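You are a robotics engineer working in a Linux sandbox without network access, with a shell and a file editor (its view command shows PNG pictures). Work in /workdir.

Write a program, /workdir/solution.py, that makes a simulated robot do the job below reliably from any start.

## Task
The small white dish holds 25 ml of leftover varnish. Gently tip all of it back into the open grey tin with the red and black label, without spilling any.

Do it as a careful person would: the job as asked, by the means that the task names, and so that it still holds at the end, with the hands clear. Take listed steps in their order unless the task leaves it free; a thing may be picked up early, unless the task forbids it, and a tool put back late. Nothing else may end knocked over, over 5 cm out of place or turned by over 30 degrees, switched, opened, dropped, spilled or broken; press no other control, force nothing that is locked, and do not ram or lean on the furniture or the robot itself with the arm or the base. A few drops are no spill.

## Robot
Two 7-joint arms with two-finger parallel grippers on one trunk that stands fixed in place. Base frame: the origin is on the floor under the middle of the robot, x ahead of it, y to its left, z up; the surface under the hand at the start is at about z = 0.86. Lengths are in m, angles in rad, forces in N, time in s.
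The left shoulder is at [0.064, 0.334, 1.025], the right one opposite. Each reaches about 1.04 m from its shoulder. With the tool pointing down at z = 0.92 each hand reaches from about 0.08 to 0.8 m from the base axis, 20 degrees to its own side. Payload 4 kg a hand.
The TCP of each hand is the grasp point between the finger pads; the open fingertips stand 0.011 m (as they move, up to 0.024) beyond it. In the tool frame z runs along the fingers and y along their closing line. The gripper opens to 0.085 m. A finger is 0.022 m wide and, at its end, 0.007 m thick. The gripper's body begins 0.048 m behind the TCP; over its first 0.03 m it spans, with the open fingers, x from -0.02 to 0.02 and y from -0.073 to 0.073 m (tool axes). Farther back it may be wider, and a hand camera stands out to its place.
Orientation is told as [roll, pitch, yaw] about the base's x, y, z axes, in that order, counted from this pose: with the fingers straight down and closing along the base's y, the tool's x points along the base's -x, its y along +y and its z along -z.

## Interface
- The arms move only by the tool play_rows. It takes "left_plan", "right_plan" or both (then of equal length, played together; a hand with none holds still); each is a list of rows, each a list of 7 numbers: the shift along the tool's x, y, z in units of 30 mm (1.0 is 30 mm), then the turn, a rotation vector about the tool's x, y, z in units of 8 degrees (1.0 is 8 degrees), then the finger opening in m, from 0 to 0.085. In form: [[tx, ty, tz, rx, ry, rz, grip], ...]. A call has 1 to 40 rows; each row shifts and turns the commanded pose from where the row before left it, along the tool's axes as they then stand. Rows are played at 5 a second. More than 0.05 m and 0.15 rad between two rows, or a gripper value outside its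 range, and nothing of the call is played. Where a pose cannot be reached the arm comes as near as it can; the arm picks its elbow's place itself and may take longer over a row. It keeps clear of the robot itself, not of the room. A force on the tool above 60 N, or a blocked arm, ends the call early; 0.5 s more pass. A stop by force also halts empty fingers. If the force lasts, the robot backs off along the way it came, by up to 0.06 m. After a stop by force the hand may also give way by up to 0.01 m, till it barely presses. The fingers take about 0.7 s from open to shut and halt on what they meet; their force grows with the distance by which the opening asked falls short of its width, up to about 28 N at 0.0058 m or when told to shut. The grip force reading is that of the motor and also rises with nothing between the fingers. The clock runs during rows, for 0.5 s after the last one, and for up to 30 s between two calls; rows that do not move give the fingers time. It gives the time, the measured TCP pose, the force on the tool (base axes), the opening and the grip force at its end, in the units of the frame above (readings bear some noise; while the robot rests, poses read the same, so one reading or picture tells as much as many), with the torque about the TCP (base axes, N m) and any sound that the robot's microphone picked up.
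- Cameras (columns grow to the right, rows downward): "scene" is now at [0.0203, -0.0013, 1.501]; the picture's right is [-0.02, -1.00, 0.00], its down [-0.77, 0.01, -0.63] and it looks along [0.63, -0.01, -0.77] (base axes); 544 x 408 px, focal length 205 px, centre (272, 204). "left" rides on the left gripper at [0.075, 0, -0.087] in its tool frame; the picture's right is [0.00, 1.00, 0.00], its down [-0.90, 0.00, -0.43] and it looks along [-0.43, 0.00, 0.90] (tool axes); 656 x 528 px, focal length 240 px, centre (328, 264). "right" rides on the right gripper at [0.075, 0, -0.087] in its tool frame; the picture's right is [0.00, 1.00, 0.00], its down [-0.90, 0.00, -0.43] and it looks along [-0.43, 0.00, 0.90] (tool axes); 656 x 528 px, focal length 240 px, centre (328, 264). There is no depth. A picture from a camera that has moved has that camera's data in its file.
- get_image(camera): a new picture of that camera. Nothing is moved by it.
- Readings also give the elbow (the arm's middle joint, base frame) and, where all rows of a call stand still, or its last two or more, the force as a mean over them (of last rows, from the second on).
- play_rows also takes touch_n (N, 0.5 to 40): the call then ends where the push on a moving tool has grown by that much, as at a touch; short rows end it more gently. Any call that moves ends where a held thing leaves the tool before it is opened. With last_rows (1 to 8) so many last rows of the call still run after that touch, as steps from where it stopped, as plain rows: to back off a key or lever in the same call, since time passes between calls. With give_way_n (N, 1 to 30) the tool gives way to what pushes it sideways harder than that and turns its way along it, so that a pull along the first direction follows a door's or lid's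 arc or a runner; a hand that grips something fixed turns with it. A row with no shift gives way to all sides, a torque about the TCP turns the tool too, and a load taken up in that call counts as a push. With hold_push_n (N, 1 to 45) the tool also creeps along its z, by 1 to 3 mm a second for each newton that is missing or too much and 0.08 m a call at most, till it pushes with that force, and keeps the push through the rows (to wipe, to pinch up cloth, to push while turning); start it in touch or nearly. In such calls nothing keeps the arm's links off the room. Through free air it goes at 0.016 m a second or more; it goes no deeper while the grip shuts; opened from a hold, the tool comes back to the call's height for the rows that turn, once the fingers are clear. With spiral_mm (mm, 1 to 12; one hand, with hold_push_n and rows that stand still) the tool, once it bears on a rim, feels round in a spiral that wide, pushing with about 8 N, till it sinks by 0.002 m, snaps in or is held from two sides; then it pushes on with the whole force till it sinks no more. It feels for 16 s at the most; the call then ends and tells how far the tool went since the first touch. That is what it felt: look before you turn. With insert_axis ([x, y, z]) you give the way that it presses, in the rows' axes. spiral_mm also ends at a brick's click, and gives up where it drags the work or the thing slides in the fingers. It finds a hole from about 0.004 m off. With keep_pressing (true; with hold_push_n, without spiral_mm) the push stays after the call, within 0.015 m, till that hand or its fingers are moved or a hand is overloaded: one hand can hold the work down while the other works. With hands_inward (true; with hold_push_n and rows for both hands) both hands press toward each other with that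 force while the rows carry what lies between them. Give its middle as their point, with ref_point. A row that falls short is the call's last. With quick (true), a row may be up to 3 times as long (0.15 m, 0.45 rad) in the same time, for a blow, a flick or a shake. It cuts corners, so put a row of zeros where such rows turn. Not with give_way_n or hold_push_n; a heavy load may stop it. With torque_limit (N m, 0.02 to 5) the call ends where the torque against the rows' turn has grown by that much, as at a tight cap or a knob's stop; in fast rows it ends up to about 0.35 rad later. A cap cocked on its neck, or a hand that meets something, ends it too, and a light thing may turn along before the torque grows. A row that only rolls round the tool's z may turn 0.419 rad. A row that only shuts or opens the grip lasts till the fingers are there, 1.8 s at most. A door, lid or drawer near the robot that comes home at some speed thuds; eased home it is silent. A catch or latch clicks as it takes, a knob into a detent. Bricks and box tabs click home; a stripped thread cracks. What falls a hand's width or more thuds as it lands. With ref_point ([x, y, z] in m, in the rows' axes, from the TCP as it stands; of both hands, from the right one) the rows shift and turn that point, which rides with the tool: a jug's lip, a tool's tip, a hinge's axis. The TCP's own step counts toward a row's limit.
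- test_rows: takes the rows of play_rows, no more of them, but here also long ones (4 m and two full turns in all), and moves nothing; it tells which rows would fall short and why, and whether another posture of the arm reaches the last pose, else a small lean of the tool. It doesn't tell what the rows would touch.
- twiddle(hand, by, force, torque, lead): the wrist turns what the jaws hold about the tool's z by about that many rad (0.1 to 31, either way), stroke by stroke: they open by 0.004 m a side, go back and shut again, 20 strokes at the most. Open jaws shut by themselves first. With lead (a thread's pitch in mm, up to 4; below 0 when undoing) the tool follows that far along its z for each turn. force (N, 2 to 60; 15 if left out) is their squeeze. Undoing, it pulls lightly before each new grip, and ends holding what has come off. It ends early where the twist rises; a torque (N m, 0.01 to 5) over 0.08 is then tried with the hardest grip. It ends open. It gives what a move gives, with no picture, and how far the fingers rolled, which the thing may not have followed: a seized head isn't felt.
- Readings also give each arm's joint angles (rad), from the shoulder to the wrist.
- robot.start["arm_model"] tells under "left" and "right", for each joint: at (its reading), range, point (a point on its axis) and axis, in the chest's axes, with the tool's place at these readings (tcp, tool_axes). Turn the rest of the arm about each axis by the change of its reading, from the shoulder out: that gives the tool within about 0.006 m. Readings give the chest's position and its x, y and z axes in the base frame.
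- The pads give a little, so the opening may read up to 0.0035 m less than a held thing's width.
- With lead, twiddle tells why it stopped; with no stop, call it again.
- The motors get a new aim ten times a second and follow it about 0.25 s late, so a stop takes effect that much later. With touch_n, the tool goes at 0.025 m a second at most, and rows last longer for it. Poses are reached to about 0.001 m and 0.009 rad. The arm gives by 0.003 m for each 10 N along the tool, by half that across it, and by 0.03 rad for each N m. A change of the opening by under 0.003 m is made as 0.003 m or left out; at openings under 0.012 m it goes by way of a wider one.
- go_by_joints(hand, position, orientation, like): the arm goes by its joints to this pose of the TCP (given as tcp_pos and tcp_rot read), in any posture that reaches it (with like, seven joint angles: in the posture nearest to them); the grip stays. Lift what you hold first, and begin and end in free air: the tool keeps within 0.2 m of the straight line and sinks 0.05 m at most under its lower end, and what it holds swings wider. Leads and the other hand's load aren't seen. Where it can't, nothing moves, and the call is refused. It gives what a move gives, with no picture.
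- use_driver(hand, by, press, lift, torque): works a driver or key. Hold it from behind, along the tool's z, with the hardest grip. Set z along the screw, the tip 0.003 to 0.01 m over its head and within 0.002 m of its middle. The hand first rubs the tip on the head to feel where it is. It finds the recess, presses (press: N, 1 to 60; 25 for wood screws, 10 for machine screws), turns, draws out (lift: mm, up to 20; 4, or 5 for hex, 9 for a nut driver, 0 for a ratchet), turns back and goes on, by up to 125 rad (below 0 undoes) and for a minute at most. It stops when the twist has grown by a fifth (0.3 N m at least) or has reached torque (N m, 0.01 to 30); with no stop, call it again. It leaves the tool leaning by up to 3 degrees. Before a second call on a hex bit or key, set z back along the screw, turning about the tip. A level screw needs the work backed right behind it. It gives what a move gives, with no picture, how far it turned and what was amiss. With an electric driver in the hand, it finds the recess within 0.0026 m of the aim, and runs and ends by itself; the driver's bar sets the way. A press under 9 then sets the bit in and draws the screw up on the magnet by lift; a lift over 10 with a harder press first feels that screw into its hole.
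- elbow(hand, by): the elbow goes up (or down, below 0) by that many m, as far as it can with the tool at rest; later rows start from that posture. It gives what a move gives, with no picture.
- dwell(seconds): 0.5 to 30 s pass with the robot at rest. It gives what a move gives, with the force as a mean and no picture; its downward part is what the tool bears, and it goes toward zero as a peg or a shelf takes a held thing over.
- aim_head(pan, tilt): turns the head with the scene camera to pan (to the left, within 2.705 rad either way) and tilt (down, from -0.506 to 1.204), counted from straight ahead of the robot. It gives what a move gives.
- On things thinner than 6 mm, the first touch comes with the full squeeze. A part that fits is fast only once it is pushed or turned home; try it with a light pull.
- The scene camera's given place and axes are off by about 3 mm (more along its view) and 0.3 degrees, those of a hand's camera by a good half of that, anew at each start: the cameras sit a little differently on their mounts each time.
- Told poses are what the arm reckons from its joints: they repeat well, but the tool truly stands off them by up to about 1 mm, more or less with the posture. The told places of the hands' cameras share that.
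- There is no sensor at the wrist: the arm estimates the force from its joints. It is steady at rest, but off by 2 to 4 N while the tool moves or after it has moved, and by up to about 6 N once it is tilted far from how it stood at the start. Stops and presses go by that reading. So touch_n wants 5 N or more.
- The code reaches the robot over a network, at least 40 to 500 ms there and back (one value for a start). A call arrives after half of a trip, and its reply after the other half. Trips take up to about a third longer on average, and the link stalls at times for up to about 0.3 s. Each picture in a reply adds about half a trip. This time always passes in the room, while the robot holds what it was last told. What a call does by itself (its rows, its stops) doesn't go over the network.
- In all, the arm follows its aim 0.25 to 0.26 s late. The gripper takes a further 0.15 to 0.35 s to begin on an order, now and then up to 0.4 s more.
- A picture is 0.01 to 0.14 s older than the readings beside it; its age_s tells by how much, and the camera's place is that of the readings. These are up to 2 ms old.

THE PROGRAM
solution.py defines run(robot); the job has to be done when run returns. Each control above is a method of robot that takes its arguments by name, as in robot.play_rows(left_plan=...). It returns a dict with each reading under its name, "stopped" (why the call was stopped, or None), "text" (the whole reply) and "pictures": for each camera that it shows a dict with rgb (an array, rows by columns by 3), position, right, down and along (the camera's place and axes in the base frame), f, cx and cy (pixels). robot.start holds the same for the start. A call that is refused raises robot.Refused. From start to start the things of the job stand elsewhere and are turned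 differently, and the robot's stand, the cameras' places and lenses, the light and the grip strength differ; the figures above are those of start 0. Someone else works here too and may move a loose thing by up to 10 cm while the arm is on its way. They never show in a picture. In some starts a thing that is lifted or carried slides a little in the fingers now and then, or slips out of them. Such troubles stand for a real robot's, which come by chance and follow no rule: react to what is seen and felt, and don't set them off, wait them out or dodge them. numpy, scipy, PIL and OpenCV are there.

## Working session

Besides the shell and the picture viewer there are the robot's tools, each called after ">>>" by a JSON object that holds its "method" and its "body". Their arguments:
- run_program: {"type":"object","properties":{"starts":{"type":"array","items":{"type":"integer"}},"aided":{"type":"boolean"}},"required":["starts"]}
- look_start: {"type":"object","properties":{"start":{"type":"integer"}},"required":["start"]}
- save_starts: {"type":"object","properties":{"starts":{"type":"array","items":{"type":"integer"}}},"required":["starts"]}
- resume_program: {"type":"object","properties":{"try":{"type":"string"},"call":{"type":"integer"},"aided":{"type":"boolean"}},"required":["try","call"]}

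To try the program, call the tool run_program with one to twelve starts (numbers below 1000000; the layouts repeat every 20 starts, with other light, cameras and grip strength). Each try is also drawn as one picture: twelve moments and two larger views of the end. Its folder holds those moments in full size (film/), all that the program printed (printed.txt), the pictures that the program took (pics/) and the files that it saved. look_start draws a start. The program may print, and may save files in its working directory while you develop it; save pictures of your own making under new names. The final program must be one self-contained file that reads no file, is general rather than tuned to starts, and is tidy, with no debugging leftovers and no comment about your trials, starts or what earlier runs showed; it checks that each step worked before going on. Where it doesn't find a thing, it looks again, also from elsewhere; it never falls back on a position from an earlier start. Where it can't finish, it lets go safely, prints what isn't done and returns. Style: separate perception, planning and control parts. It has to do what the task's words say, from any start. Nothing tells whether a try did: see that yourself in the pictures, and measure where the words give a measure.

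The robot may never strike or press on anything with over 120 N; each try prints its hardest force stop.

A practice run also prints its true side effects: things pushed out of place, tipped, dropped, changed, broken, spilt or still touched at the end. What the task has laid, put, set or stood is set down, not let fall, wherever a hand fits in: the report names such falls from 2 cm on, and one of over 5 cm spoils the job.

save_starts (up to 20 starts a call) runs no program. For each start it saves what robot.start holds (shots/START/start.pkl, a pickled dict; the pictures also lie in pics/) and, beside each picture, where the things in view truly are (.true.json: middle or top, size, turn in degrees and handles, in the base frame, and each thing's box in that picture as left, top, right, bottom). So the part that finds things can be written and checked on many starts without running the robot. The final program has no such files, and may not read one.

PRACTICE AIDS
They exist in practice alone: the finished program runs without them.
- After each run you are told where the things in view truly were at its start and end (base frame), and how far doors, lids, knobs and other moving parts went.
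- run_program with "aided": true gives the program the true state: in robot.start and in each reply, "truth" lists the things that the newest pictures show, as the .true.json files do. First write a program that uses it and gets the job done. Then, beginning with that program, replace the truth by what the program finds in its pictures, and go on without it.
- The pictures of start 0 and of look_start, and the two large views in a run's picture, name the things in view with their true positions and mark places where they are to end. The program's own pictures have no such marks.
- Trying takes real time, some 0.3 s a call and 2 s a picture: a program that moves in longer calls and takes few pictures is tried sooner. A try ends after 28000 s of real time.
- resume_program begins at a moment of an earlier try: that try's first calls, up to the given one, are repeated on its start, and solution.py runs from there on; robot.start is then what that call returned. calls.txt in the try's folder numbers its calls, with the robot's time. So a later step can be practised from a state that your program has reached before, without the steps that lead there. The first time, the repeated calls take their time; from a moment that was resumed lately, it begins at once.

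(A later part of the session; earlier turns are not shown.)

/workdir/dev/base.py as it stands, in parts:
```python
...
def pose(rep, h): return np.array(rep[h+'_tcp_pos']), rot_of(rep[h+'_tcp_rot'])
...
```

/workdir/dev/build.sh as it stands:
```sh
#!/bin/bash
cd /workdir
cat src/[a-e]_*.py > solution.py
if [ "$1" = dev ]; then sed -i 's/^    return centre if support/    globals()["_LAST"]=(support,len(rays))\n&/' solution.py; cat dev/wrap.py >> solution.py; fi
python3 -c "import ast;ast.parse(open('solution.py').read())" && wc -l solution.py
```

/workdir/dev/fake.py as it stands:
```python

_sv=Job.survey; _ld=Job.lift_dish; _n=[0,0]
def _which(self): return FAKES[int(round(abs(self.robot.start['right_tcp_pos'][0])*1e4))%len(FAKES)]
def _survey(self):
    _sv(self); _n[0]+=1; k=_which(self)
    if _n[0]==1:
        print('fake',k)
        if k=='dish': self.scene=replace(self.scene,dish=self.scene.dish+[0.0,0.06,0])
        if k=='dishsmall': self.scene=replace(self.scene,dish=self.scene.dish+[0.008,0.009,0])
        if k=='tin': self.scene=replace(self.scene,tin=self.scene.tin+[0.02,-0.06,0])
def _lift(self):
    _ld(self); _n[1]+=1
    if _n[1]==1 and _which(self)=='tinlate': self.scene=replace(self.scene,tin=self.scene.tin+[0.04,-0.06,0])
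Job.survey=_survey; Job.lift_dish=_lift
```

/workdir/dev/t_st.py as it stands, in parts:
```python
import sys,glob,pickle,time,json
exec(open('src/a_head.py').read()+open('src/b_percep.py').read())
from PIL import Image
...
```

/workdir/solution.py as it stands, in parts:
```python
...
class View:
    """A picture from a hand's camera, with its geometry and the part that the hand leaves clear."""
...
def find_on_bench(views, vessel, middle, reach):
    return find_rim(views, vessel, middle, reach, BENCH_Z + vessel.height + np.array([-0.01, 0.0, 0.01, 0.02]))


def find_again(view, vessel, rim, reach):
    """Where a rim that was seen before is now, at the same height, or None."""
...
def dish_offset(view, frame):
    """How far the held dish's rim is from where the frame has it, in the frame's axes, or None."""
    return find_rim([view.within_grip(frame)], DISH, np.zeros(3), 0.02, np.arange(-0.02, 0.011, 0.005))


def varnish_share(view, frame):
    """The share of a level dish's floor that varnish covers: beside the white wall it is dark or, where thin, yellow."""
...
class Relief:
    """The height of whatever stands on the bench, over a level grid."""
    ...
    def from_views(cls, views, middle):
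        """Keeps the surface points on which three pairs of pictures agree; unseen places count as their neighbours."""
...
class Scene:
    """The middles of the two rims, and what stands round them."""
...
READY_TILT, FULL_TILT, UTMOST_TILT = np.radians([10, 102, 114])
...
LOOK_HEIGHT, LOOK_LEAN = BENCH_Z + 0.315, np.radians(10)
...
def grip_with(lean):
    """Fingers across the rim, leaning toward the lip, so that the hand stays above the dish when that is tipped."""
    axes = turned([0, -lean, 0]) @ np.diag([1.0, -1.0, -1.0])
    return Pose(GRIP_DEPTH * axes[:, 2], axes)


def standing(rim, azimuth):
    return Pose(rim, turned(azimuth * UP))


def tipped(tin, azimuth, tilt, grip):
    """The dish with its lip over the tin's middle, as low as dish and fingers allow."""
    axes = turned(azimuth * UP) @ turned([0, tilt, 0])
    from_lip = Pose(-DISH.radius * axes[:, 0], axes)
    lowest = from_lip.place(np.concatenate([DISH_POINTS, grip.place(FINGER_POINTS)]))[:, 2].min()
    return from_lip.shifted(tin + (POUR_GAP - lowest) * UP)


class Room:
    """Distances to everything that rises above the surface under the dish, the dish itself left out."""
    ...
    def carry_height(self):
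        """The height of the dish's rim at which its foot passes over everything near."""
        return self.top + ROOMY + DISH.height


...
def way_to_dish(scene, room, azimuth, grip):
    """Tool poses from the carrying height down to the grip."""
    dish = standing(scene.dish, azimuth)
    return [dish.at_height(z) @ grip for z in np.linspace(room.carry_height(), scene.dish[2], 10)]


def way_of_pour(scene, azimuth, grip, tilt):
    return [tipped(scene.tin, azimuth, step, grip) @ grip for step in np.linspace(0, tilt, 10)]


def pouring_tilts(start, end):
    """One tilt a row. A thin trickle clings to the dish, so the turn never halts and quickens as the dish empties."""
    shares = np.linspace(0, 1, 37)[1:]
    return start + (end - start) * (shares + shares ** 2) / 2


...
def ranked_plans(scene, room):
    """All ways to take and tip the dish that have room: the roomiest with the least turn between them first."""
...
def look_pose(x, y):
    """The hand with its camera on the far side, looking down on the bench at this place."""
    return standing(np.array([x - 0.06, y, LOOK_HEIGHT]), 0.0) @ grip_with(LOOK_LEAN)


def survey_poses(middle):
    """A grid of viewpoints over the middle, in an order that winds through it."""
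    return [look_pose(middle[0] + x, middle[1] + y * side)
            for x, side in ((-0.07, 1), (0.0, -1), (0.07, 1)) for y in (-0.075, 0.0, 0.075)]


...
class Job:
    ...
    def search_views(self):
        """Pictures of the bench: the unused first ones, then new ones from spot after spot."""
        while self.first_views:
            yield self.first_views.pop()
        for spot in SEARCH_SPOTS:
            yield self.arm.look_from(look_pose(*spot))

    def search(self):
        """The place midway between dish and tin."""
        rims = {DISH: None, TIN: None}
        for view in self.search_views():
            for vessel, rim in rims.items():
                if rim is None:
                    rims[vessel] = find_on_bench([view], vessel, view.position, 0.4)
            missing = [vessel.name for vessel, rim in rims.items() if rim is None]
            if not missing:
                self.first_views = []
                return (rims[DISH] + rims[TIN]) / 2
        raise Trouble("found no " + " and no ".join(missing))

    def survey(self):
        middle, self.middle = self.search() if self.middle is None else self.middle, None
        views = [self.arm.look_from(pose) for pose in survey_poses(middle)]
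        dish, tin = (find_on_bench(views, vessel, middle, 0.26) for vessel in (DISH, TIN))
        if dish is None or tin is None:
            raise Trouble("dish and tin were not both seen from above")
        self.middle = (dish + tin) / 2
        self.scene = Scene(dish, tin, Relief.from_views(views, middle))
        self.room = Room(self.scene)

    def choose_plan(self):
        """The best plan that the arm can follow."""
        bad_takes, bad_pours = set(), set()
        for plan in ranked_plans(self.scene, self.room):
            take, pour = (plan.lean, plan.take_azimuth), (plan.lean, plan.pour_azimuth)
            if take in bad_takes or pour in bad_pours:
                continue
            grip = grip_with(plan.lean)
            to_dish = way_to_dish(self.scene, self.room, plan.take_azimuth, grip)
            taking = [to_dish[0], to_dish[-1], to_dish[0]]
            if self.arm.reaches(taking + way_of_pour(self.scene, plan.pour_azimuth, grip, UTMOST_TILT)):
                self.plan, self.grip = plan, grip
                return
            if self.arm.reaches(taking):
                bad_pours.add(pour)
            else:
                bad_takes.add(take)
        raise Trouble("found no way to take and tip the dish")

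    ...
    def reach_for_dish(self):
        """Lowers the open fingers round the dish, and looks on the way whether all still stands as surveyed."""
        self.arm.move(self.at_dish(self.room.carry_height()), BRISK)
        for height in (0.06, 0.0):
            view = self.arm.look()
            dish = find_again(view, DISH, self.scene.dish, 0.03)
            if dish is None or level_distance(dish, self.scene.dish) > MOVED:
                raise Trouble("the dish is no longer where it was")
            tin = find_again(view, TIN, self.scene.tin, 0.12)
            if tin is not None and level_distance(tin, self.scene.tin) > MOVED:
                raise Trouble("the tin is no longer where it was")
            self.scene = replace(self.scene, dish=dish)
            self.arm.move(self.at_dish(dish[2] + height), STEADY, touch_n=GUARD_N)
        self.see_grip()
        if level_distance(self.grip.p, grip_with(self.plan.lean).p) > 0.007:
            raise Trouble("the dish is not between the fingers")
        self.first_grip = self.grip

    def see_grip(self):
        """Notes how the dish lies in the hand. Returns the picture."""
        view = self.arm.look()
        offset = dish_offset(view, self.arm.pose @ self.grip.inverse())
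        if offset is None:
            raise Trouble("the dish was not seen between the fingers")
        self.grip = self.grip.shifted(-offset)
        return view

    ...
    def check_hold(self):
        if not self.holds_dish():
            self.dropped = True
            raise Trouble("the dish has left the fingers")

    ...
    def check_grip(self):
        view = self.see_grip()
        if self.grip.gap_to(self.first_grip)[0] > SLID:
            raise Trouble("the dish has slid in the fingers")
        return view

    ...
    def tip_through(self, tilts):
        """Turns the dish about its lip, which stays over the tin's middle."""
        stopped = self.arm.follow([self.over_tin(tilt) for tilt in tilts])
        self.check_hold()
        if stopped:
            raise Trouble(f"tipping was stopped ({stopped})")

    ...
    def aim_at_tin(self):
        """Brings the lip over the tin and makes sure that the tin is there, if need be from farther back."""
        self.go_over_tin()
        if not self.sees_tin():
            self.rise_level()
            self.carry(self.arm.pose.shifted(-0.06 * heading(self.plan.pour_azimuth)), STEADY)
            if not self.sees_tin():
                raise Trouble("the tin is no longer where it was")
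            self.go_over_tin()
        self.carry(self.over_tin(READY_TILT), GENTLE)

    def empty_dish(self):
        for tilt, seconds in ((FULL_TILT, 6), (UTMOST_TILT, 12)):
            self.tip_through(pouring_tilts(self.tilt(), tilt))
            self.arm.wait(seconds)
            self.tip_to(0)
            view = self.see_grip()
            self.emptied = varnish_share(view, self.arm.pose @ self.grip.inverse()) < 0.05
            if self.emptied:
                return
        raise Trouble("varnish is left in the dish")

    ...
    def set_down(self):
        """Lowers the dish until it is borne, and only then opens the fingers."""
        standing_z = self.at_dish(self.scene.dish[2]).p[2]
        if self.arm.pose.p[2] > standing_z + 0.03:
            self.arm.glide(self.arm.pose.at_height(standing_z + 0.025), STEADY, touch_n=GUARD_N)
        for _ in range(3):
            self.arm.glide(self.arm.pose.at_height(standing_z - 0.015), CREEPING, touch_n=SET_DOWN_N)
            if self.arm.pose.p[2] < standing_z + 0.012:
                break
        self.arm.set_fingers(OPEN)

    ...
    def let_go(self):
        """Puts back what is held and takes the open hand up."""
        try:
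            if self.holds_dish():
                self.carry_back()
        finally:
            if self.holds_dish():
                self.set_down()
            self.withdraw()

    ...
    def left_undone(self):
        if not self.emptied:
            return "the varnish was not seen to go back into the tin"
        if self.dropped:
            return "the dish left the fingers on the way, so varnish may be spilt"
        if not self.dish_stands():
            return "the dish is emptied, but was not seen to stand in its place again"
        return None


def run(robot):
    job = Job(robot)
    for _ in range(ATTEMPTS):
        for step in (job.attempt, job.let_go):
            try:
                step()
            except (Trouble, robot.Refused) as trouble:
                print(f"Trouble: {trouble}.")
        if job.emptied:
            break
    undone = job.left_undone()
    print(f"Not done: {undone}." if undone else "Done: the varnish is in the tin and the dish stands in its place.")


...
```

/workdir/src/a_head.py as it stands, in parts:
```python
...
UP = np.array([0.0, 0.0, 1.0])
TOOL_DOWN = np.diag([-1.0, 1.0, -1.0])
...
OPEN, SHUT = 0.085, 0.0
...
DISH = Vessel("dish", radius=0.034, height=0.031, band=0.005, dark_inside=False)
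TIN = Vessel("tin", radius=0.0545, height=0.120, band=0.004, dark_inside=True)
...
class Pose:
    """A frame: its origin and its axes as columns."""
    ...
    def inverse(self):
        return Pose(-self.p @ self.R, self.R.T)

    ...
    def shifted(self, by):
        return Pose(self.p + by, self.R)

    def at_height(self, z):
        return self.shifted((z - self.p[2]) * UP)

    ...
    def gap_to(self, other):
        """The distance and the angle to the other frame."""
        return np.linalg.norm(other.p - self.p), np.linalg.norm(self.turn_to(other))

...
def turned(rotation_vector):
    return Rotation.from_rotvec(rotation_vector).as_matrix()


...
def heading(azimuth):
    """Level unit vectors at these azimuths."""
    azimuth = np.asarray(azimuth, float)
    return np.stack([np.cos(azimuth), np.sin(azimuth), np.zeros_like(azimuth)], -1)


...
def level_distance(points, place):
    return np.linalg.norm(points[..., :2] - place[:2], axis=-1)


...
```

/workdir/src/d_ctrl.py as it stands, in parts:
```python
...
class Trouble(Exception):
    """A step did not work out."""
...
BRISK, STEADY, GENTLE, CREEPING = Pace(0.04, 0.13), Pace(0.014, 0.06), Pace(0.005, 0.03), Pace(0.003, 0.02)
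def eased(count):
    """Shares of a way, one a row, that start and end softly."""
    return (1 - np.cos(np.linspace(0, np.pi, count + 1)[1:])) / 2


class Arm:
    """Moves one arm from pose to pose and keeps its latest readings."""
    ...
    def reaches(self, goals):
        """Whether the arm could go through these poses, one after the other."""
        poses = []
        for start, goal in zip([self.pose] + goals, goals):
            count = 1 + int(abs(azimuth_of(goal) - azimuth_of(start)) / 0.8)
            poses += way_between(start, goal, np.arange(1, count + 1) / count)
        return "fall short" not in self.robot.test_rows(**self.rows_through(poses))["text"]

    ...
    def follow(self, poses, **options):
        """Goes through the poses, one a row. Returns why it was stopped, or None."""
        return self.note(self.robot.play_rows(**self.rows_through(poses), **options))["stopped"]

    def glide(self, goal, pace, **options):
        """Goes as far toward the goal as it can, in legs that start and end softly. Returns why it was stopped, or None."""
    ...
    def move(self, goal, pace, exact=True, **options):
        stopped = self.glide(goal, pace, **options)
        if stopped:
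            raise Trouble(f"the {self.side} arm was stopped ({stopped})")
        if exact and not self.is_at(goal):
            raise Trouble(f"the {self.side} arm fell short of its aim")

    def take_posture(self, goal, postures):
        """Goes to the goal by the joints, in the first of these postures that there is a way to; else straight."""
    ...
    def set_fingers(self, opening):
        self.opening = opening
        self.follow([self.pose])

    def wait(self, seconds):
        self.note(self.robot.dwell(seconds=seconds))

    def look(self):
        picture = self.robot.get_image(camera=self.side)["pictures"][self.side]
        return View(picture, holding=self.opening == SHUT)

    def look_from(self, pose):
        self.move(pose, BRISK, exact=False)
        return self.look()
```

```bash
cd /workdir && cat > src/e_job.py <<'EOF'
# ------------------------------------------------------------------- the job

ATTEMPTS = 6
LEFT_REST = Pose(np.array([0.42, 0.38, 1.25]), turned(0.7 * UP) @ TOOL_DOWN)
WORK_POSTURES = ([0.0, 0.4, -0.4, 1.2, 0.2, 1.7, -0.5], [-0.8, 0.6, -1.4, 1.2, 0.5, 1.7, -0.5])
SEARCH_SPOTS = [(x, y) for y in (-0.15, -0.38, 0.05) for x in (0.45, 0.6)]
GUARD_N, SET_DOWN_N = 8, 6
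MOVED = 0.015           # a thing that is farther than this from where it was seen has been moved
SLID = 0.009            # a full dish that has slid farther than this in the fingers is taken anew
DROPS_SHARE = 0.15      # varnish on less of the dish's floor than this is only drops


class Job:
    def __init__(self, robot):
        self.left, self.arm = Arm(robot, "left"), Arm(robot, "right")
        self.first_views = [View(robot.start["pictures"][side]) for side in ("right", "left")]
        self.middle = None      # between dish and tin, as last seen
        self.scene = self.room = self.plan = None
        self.grip = None        # as planned, later as seen
        self.first_grip = None  # as seen before the lift
        self.emptied = self.lost_hold = False

    def attempt(self):
        self.make_ready()
        self.survey()
        self.choose_plan()
        self.reach_for_dish()
        self.lift_dish()
        self.aim_at_tin()
        self.empty_dish()

    # Finding the things

    def make_ready(self):
        """Takes the left hand out of the way and gives the right arm a posture in which it can pour."""
        if self.left.pose.gap_to(LEFT_REST)[0] > 0.05:
            self.left.move(LEFT_REST, BRISK, exact=False)
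        if self.plan is None:
            self.arm.take_posture(look_pose(*SEARCH_SPOTS[0]), WORK_POSTURES)

    def search_views(self):
        """Pictures of the bench: the unused first ones, then new ones from spot after spot."""
        while self.first_views:
            yield self.first_views.pop()
        for spot in SEARCH_SPOTS:
            yield self.arm.look_from(look_pose(*spot))

    def search(self):
        """The place midway between dish and tin."""
        rims = {DISH: None, TIN: None}
        for view in self.search_views():
            for vessel, rim in rims.items():
                if rim is None:
                    rims[vessel] = find_on_bench([view], vessel, view.position, 0.4)
            missing = [vessel.name for vessel, rim in rims.items() if rim is None]
            if not missing:
                self.first_views = []
                return (rims[DISH] + rims[TIN]) / 2
        raise Trouble("found no " + " and no ".join(missing))

    def survey(self):
        """Measures both rims and their surroundings. Where that fails, the next survey begins with a search."""
        middle = self.search() if self.middle is None else self.middle
        views = [self.arm.look_from(pose) for pose in survey_poses(middle)]
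        dish, tin = (find_on_bench(views, vessel, middle, 0.26) for vessel in (DISH, TIN))
        if dish is None or tin is None:
            self.middle = None
            raise Trouble("dish and tin were not both seen from above")
        self.middle = (dish + tin) / 2
        self.scene = Scene(dish, tin, Relief.from_views(views, middle))
        self.room = Room(self.scene)

    def choose_plan(self):
        """The best plan that the arm can follow."""
        bad_takes, bad_pours = set(), set()
        for plan in ranked_plans(self.scene, self.room):
            take, pour = (plan.lean, plan.take_azimuth), (plan.lean, plan.pour_azimuth)
            if take in bad_takes or pour in bad_pours:
                continue
            grip = grip_with(plan.lean)
            to_dish = way_to_dish(self.scene, self.room, plan.take_azimuth, grip)
            taking = [to_dish[0], to_dish[-1], to_dish[0]]
            if self.arm.reaches(taking + way_of_pour(self.scene, plan.pour_azimuth, grip, UTMOST_TILT)):
                self.plan, self.grip = plan, grip
                return
            if self.arm.reaches(taking):
                bad_pours.add(pour)
            else:
                bad_takes.add(take)
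        raise Trouble("found no way to take and tip the dish")

    # Taking the dish

    def at_dish(self, z):
        return standing(self.scene.dish, self.plan.take_azimuth).at_height(z) @ self.grip

    def check_places(self):
        """Looks whether dish and tin still stand as surveyed, and refines the place of the dish."""
        view = self.arm.look()
        dish, tin = find_again(view, DISH, self.scene.dish, 0.03), find_again(view, TIN, self.scene.tin, 0.12)
        if dish is None or level_distance(dish, self.scene.dish) > MOVED:
            raise Trouble("the dish is no longer where it was")
        if tin is not None and level_distance(tin, self.scene.tin) > MOVED:
            raise Trouble("the tin is no longer where it was")
        self.scene = replace(self.scene, dish=dish)

    def reach_for_dish(self):
        """Lowers the open fingers round the dish."""
        self.arm.move(self.at_dish(self.room.carry_height()), BRISK)
        for height in (0.06, 0.0):
            self.check_places()
            self.arm.move(self.at_dish(self.scene.dish[2] + height), STEADY, touch_n=GUARD_N)
        self.see_grip()
        if level_distance(self.grip.p, grip_with(self.plan.lean).p) > 0.007:
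            raise Trouble("the dish is not between the fingers")
        self.first_grip = self.grip

    def dish_frame(self):
        return self.arm.pose @ self.grip.inverse()

    def see_grip(self):
        """Notes where the dish lies in the hand. Returns the picture."""
        view = self.arm.look()
        offset = dish_offset(view, self.dish_frame())
        if offset is None:
            raise Trouble("the dish was not seen between the fingers")
        self.grip = self.grip.shifted(-offset)
        return view

    def check_grip(self):
        view = self.see_grip()
        if self.grip.gap_to(self.first_grip)[0] > SLID:
            raise Trouble("the dish has slid in the fingers")
        return view

    def check_hold(self):
        if not self.arm.holds():
            raise Trouble("the dish has left the fingers")

    def carry(self, goal, pace):
        self.arm.move(goal, pace)
        self.check_hold()

    def lift_dish(self):
        self.arm.set_fingers(SHUT)
        if abs(self.arm.gap - 2 * DISH.radius) > 0.008:
            raise Trouble("the fingers did not shut across the dish")
        self.carry(self.arm.pose.shifted(0.02 * UP), GENTLE)
        self.check_grip()
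        self.carry(self.at_dish(self.room.carry_height()), STEADY)
        self.check_grip()

    # Pouring

    def over_tin(self, tilt):
        return tipped(self.scene.tin, self.plan.pour_azimuth, tilt, self.grip) @ self.grip

    def tilt(self):
        return np.arccos(min(self.dish_frame().R[2, 2], 1))

    def tip_through(self, tilts):
        """Turns the dish about its lip, which stays over the tin's middle."""
        stopped = self.arm.follow([self.over_tin(tilt) for tilt in tilts])
        self.check_hold()
        if stopped:
            raise Trouble(f"tipping was stopped ({stopped})")

    def tip_to(self, goal):
        start = self.tilt()
        if abs(goal - start) > 0.05:
            self.tip_through(start + (goal - start) * eased(8 + int(abs(goal - start) / 0.065)))

    def go_over_tin(self):
        self.carry(self.over_tin(0).at_height(self.arm.pose.p[2]), STEADY)
        self.carry(self.over_tin(0), STEADY)
        self.tip_to(READY_TILT)

    def rise_level(self):
        self.tip_to(0)
        self.carry(self.arm.pose.at_height(self.at_dish(self.room.carry_height()).p[2]), STEADY)

    def sees_tin(self):
        """Whether the tin stands as surveyed; if so its place is refined."""
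        tin = find_again(self.check_grip(), TIN, self.scene.tin, 0.03)
        if tin is None or level_distance(tin, self.scene.tin) > MOVED:
            return False
        self.scene = replace(self.scene, tin=tin)
        return True

    def aim_at_tin(self):
        """Brings the lip over the tin and makes sure that the tin is there, if need be from farther back."""
        self.go_over_tin()
        if not self.sees_tin():
            self.rise_level()
            self.carry(self.arm.pose.shifted(-0.06 * heading(self.plan.pour_azimuth)), STEADY)
            if not self.sees_tin():
                raise Trouble("the tin is no longer where it was")
            self.go_over_tin()
        self.carry(self.over_tin(READY_TILT), GENTLE)

    def empty_dish(self):
        """Pours, lets the dish drain and looks into it; if varnish is left, once more, steeper and longer."""
        for tilt, seconds in ((FULL_TILT, 6), (UTMOST_TILT, 12)):
            self.tip_through(pouring_tilts(self.tilt(), tilt))
            self.arm.wait(seconds)
            self.tip_to(0)
            view = self.see_grip()
            self.emptied = varnish_share(view, self.dish_frame()) < DROPS_SHARE
            if self.emptied:
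                return
        raise Trouble("varnish is left in the dish")

    # Ending

    def carry_back(self):
        if level_distance(self.dish_frame().p, self.scene.dish) > 0.02:
            self.rise_level()
            self.carry(self.at_dish(self.room.carry_height()), STEADY)

    def set_down(self):
        """Lowers the dish until it is borne, and only then opens the fingers."""
        standing_z = self.at_dish(self.scene.dish[2]).p[2]
        if self.arm.pose.p[2] > standing_z + 0.03:
            self.arm.glide(self.arm.pose.at_height(standing_z + 0.025), STEADY, touch_n=GUARD_N)
        for _ in range(3):
            self.arm.glide(self.arm.pose.at_height(standing_z - 0.015), CREEPING, touch_n=SET_DOWN_N)
            if self.arm.pose.p[2] < standing_z + 0.012:
                break
        if self.arm.holds():
            self.arm.set_fingers(OPEN)

    def withdraw(self):
        if self.arm.pose.p[2] < LOOK_HEIGHT - 0.05:
            self.arm.move(self.arm.pose.shifted(0.03 * UP), GENTLE)
            self.arm.move(self.arm.pose.at_height(LOOK_HEIGHT), BRISK, exact=False)
        if self.arm.opening == SHUT:
            self.lost_hold = True
            self.arm.set_fingers(OPEN)

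    def let_go(self):
        """Puts back what is held and takes the open hand up."""
        try:
            if self.arm.holds():
                self.carry_back()
        finally:
            if self.arm.holds():
                self.set_down()
            self.withdraw()

    def check_end(self):
        if not self.emptied:
            raise Trouble("the varnish was not seen to go back into the tin")
        if self.lost_hold:
            raise Trouble("the fingers lost the dish on the way, so varnish may be spilt")
        place = self.scene.dish
        if (find_again(self.arm.look(), DISH, place, 0.03) is None
                and find_again(self.arm.look_from(look_pose(*place[:2])), DISH, place, 0.03) is None):
            raise Trouble("the dish is emptied, but was not seen to stand in its place again")


def run(robot):
    job = Job(robot)
    for _ in range(ATTEMPTS):
        for step in (job.attempt, job.let_go):
            try:
                step()
            except (Trouble, robot.Refused) as trouble:
                print(f"Trouble: {trouble}.")
        if job.emptied:
            break
    try:
        job.check_end()
        print("Done: the varnish is in the tin and the dish stands in its place.")
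    except (Trouble, robot.Refused) as trouble:
        print(f"Not done: {trouble}.")
EOF
python3 - <<'EOF'
s=open('src/d_ctrl.py').read()
s=s.replace('''    def wait(self''','''    def holds(self):
        return self.opening == SHUT and self.gap > 0.01

    def wait(self''')
open('src/d_ctrl.py','w').write(s)
s=open('src/a_head.py').read().rstrip('\n')+'\n\n\n'
open('src/a_head.py','w').write(s)
for f in ('b_percep','c_plan','d_ctrl'):
    s=open(f'src/{f}.py').read().strip('\n')+'\n\n\n'; open(f'src/{f}.py','w').write(s)
s=open('dev/wrap.py').read().replace('self.robot.','self.arm.robot.'); open('dev/wrap.py','w').write(s)
s=open('dev/fake.py').read().replace('self.robot.','self.arm.robot.'); open('dev/fake.py','w').write(s)
EOF
dev/build.sh; python3 -m pyflakes solution.py 2>&1 | head; awk 'length>125' solution.py | wc -l; dev/build.sh dev
```

```text
857 solution.py
python3.13: No module named pyflakes
2
908 solution.py
```

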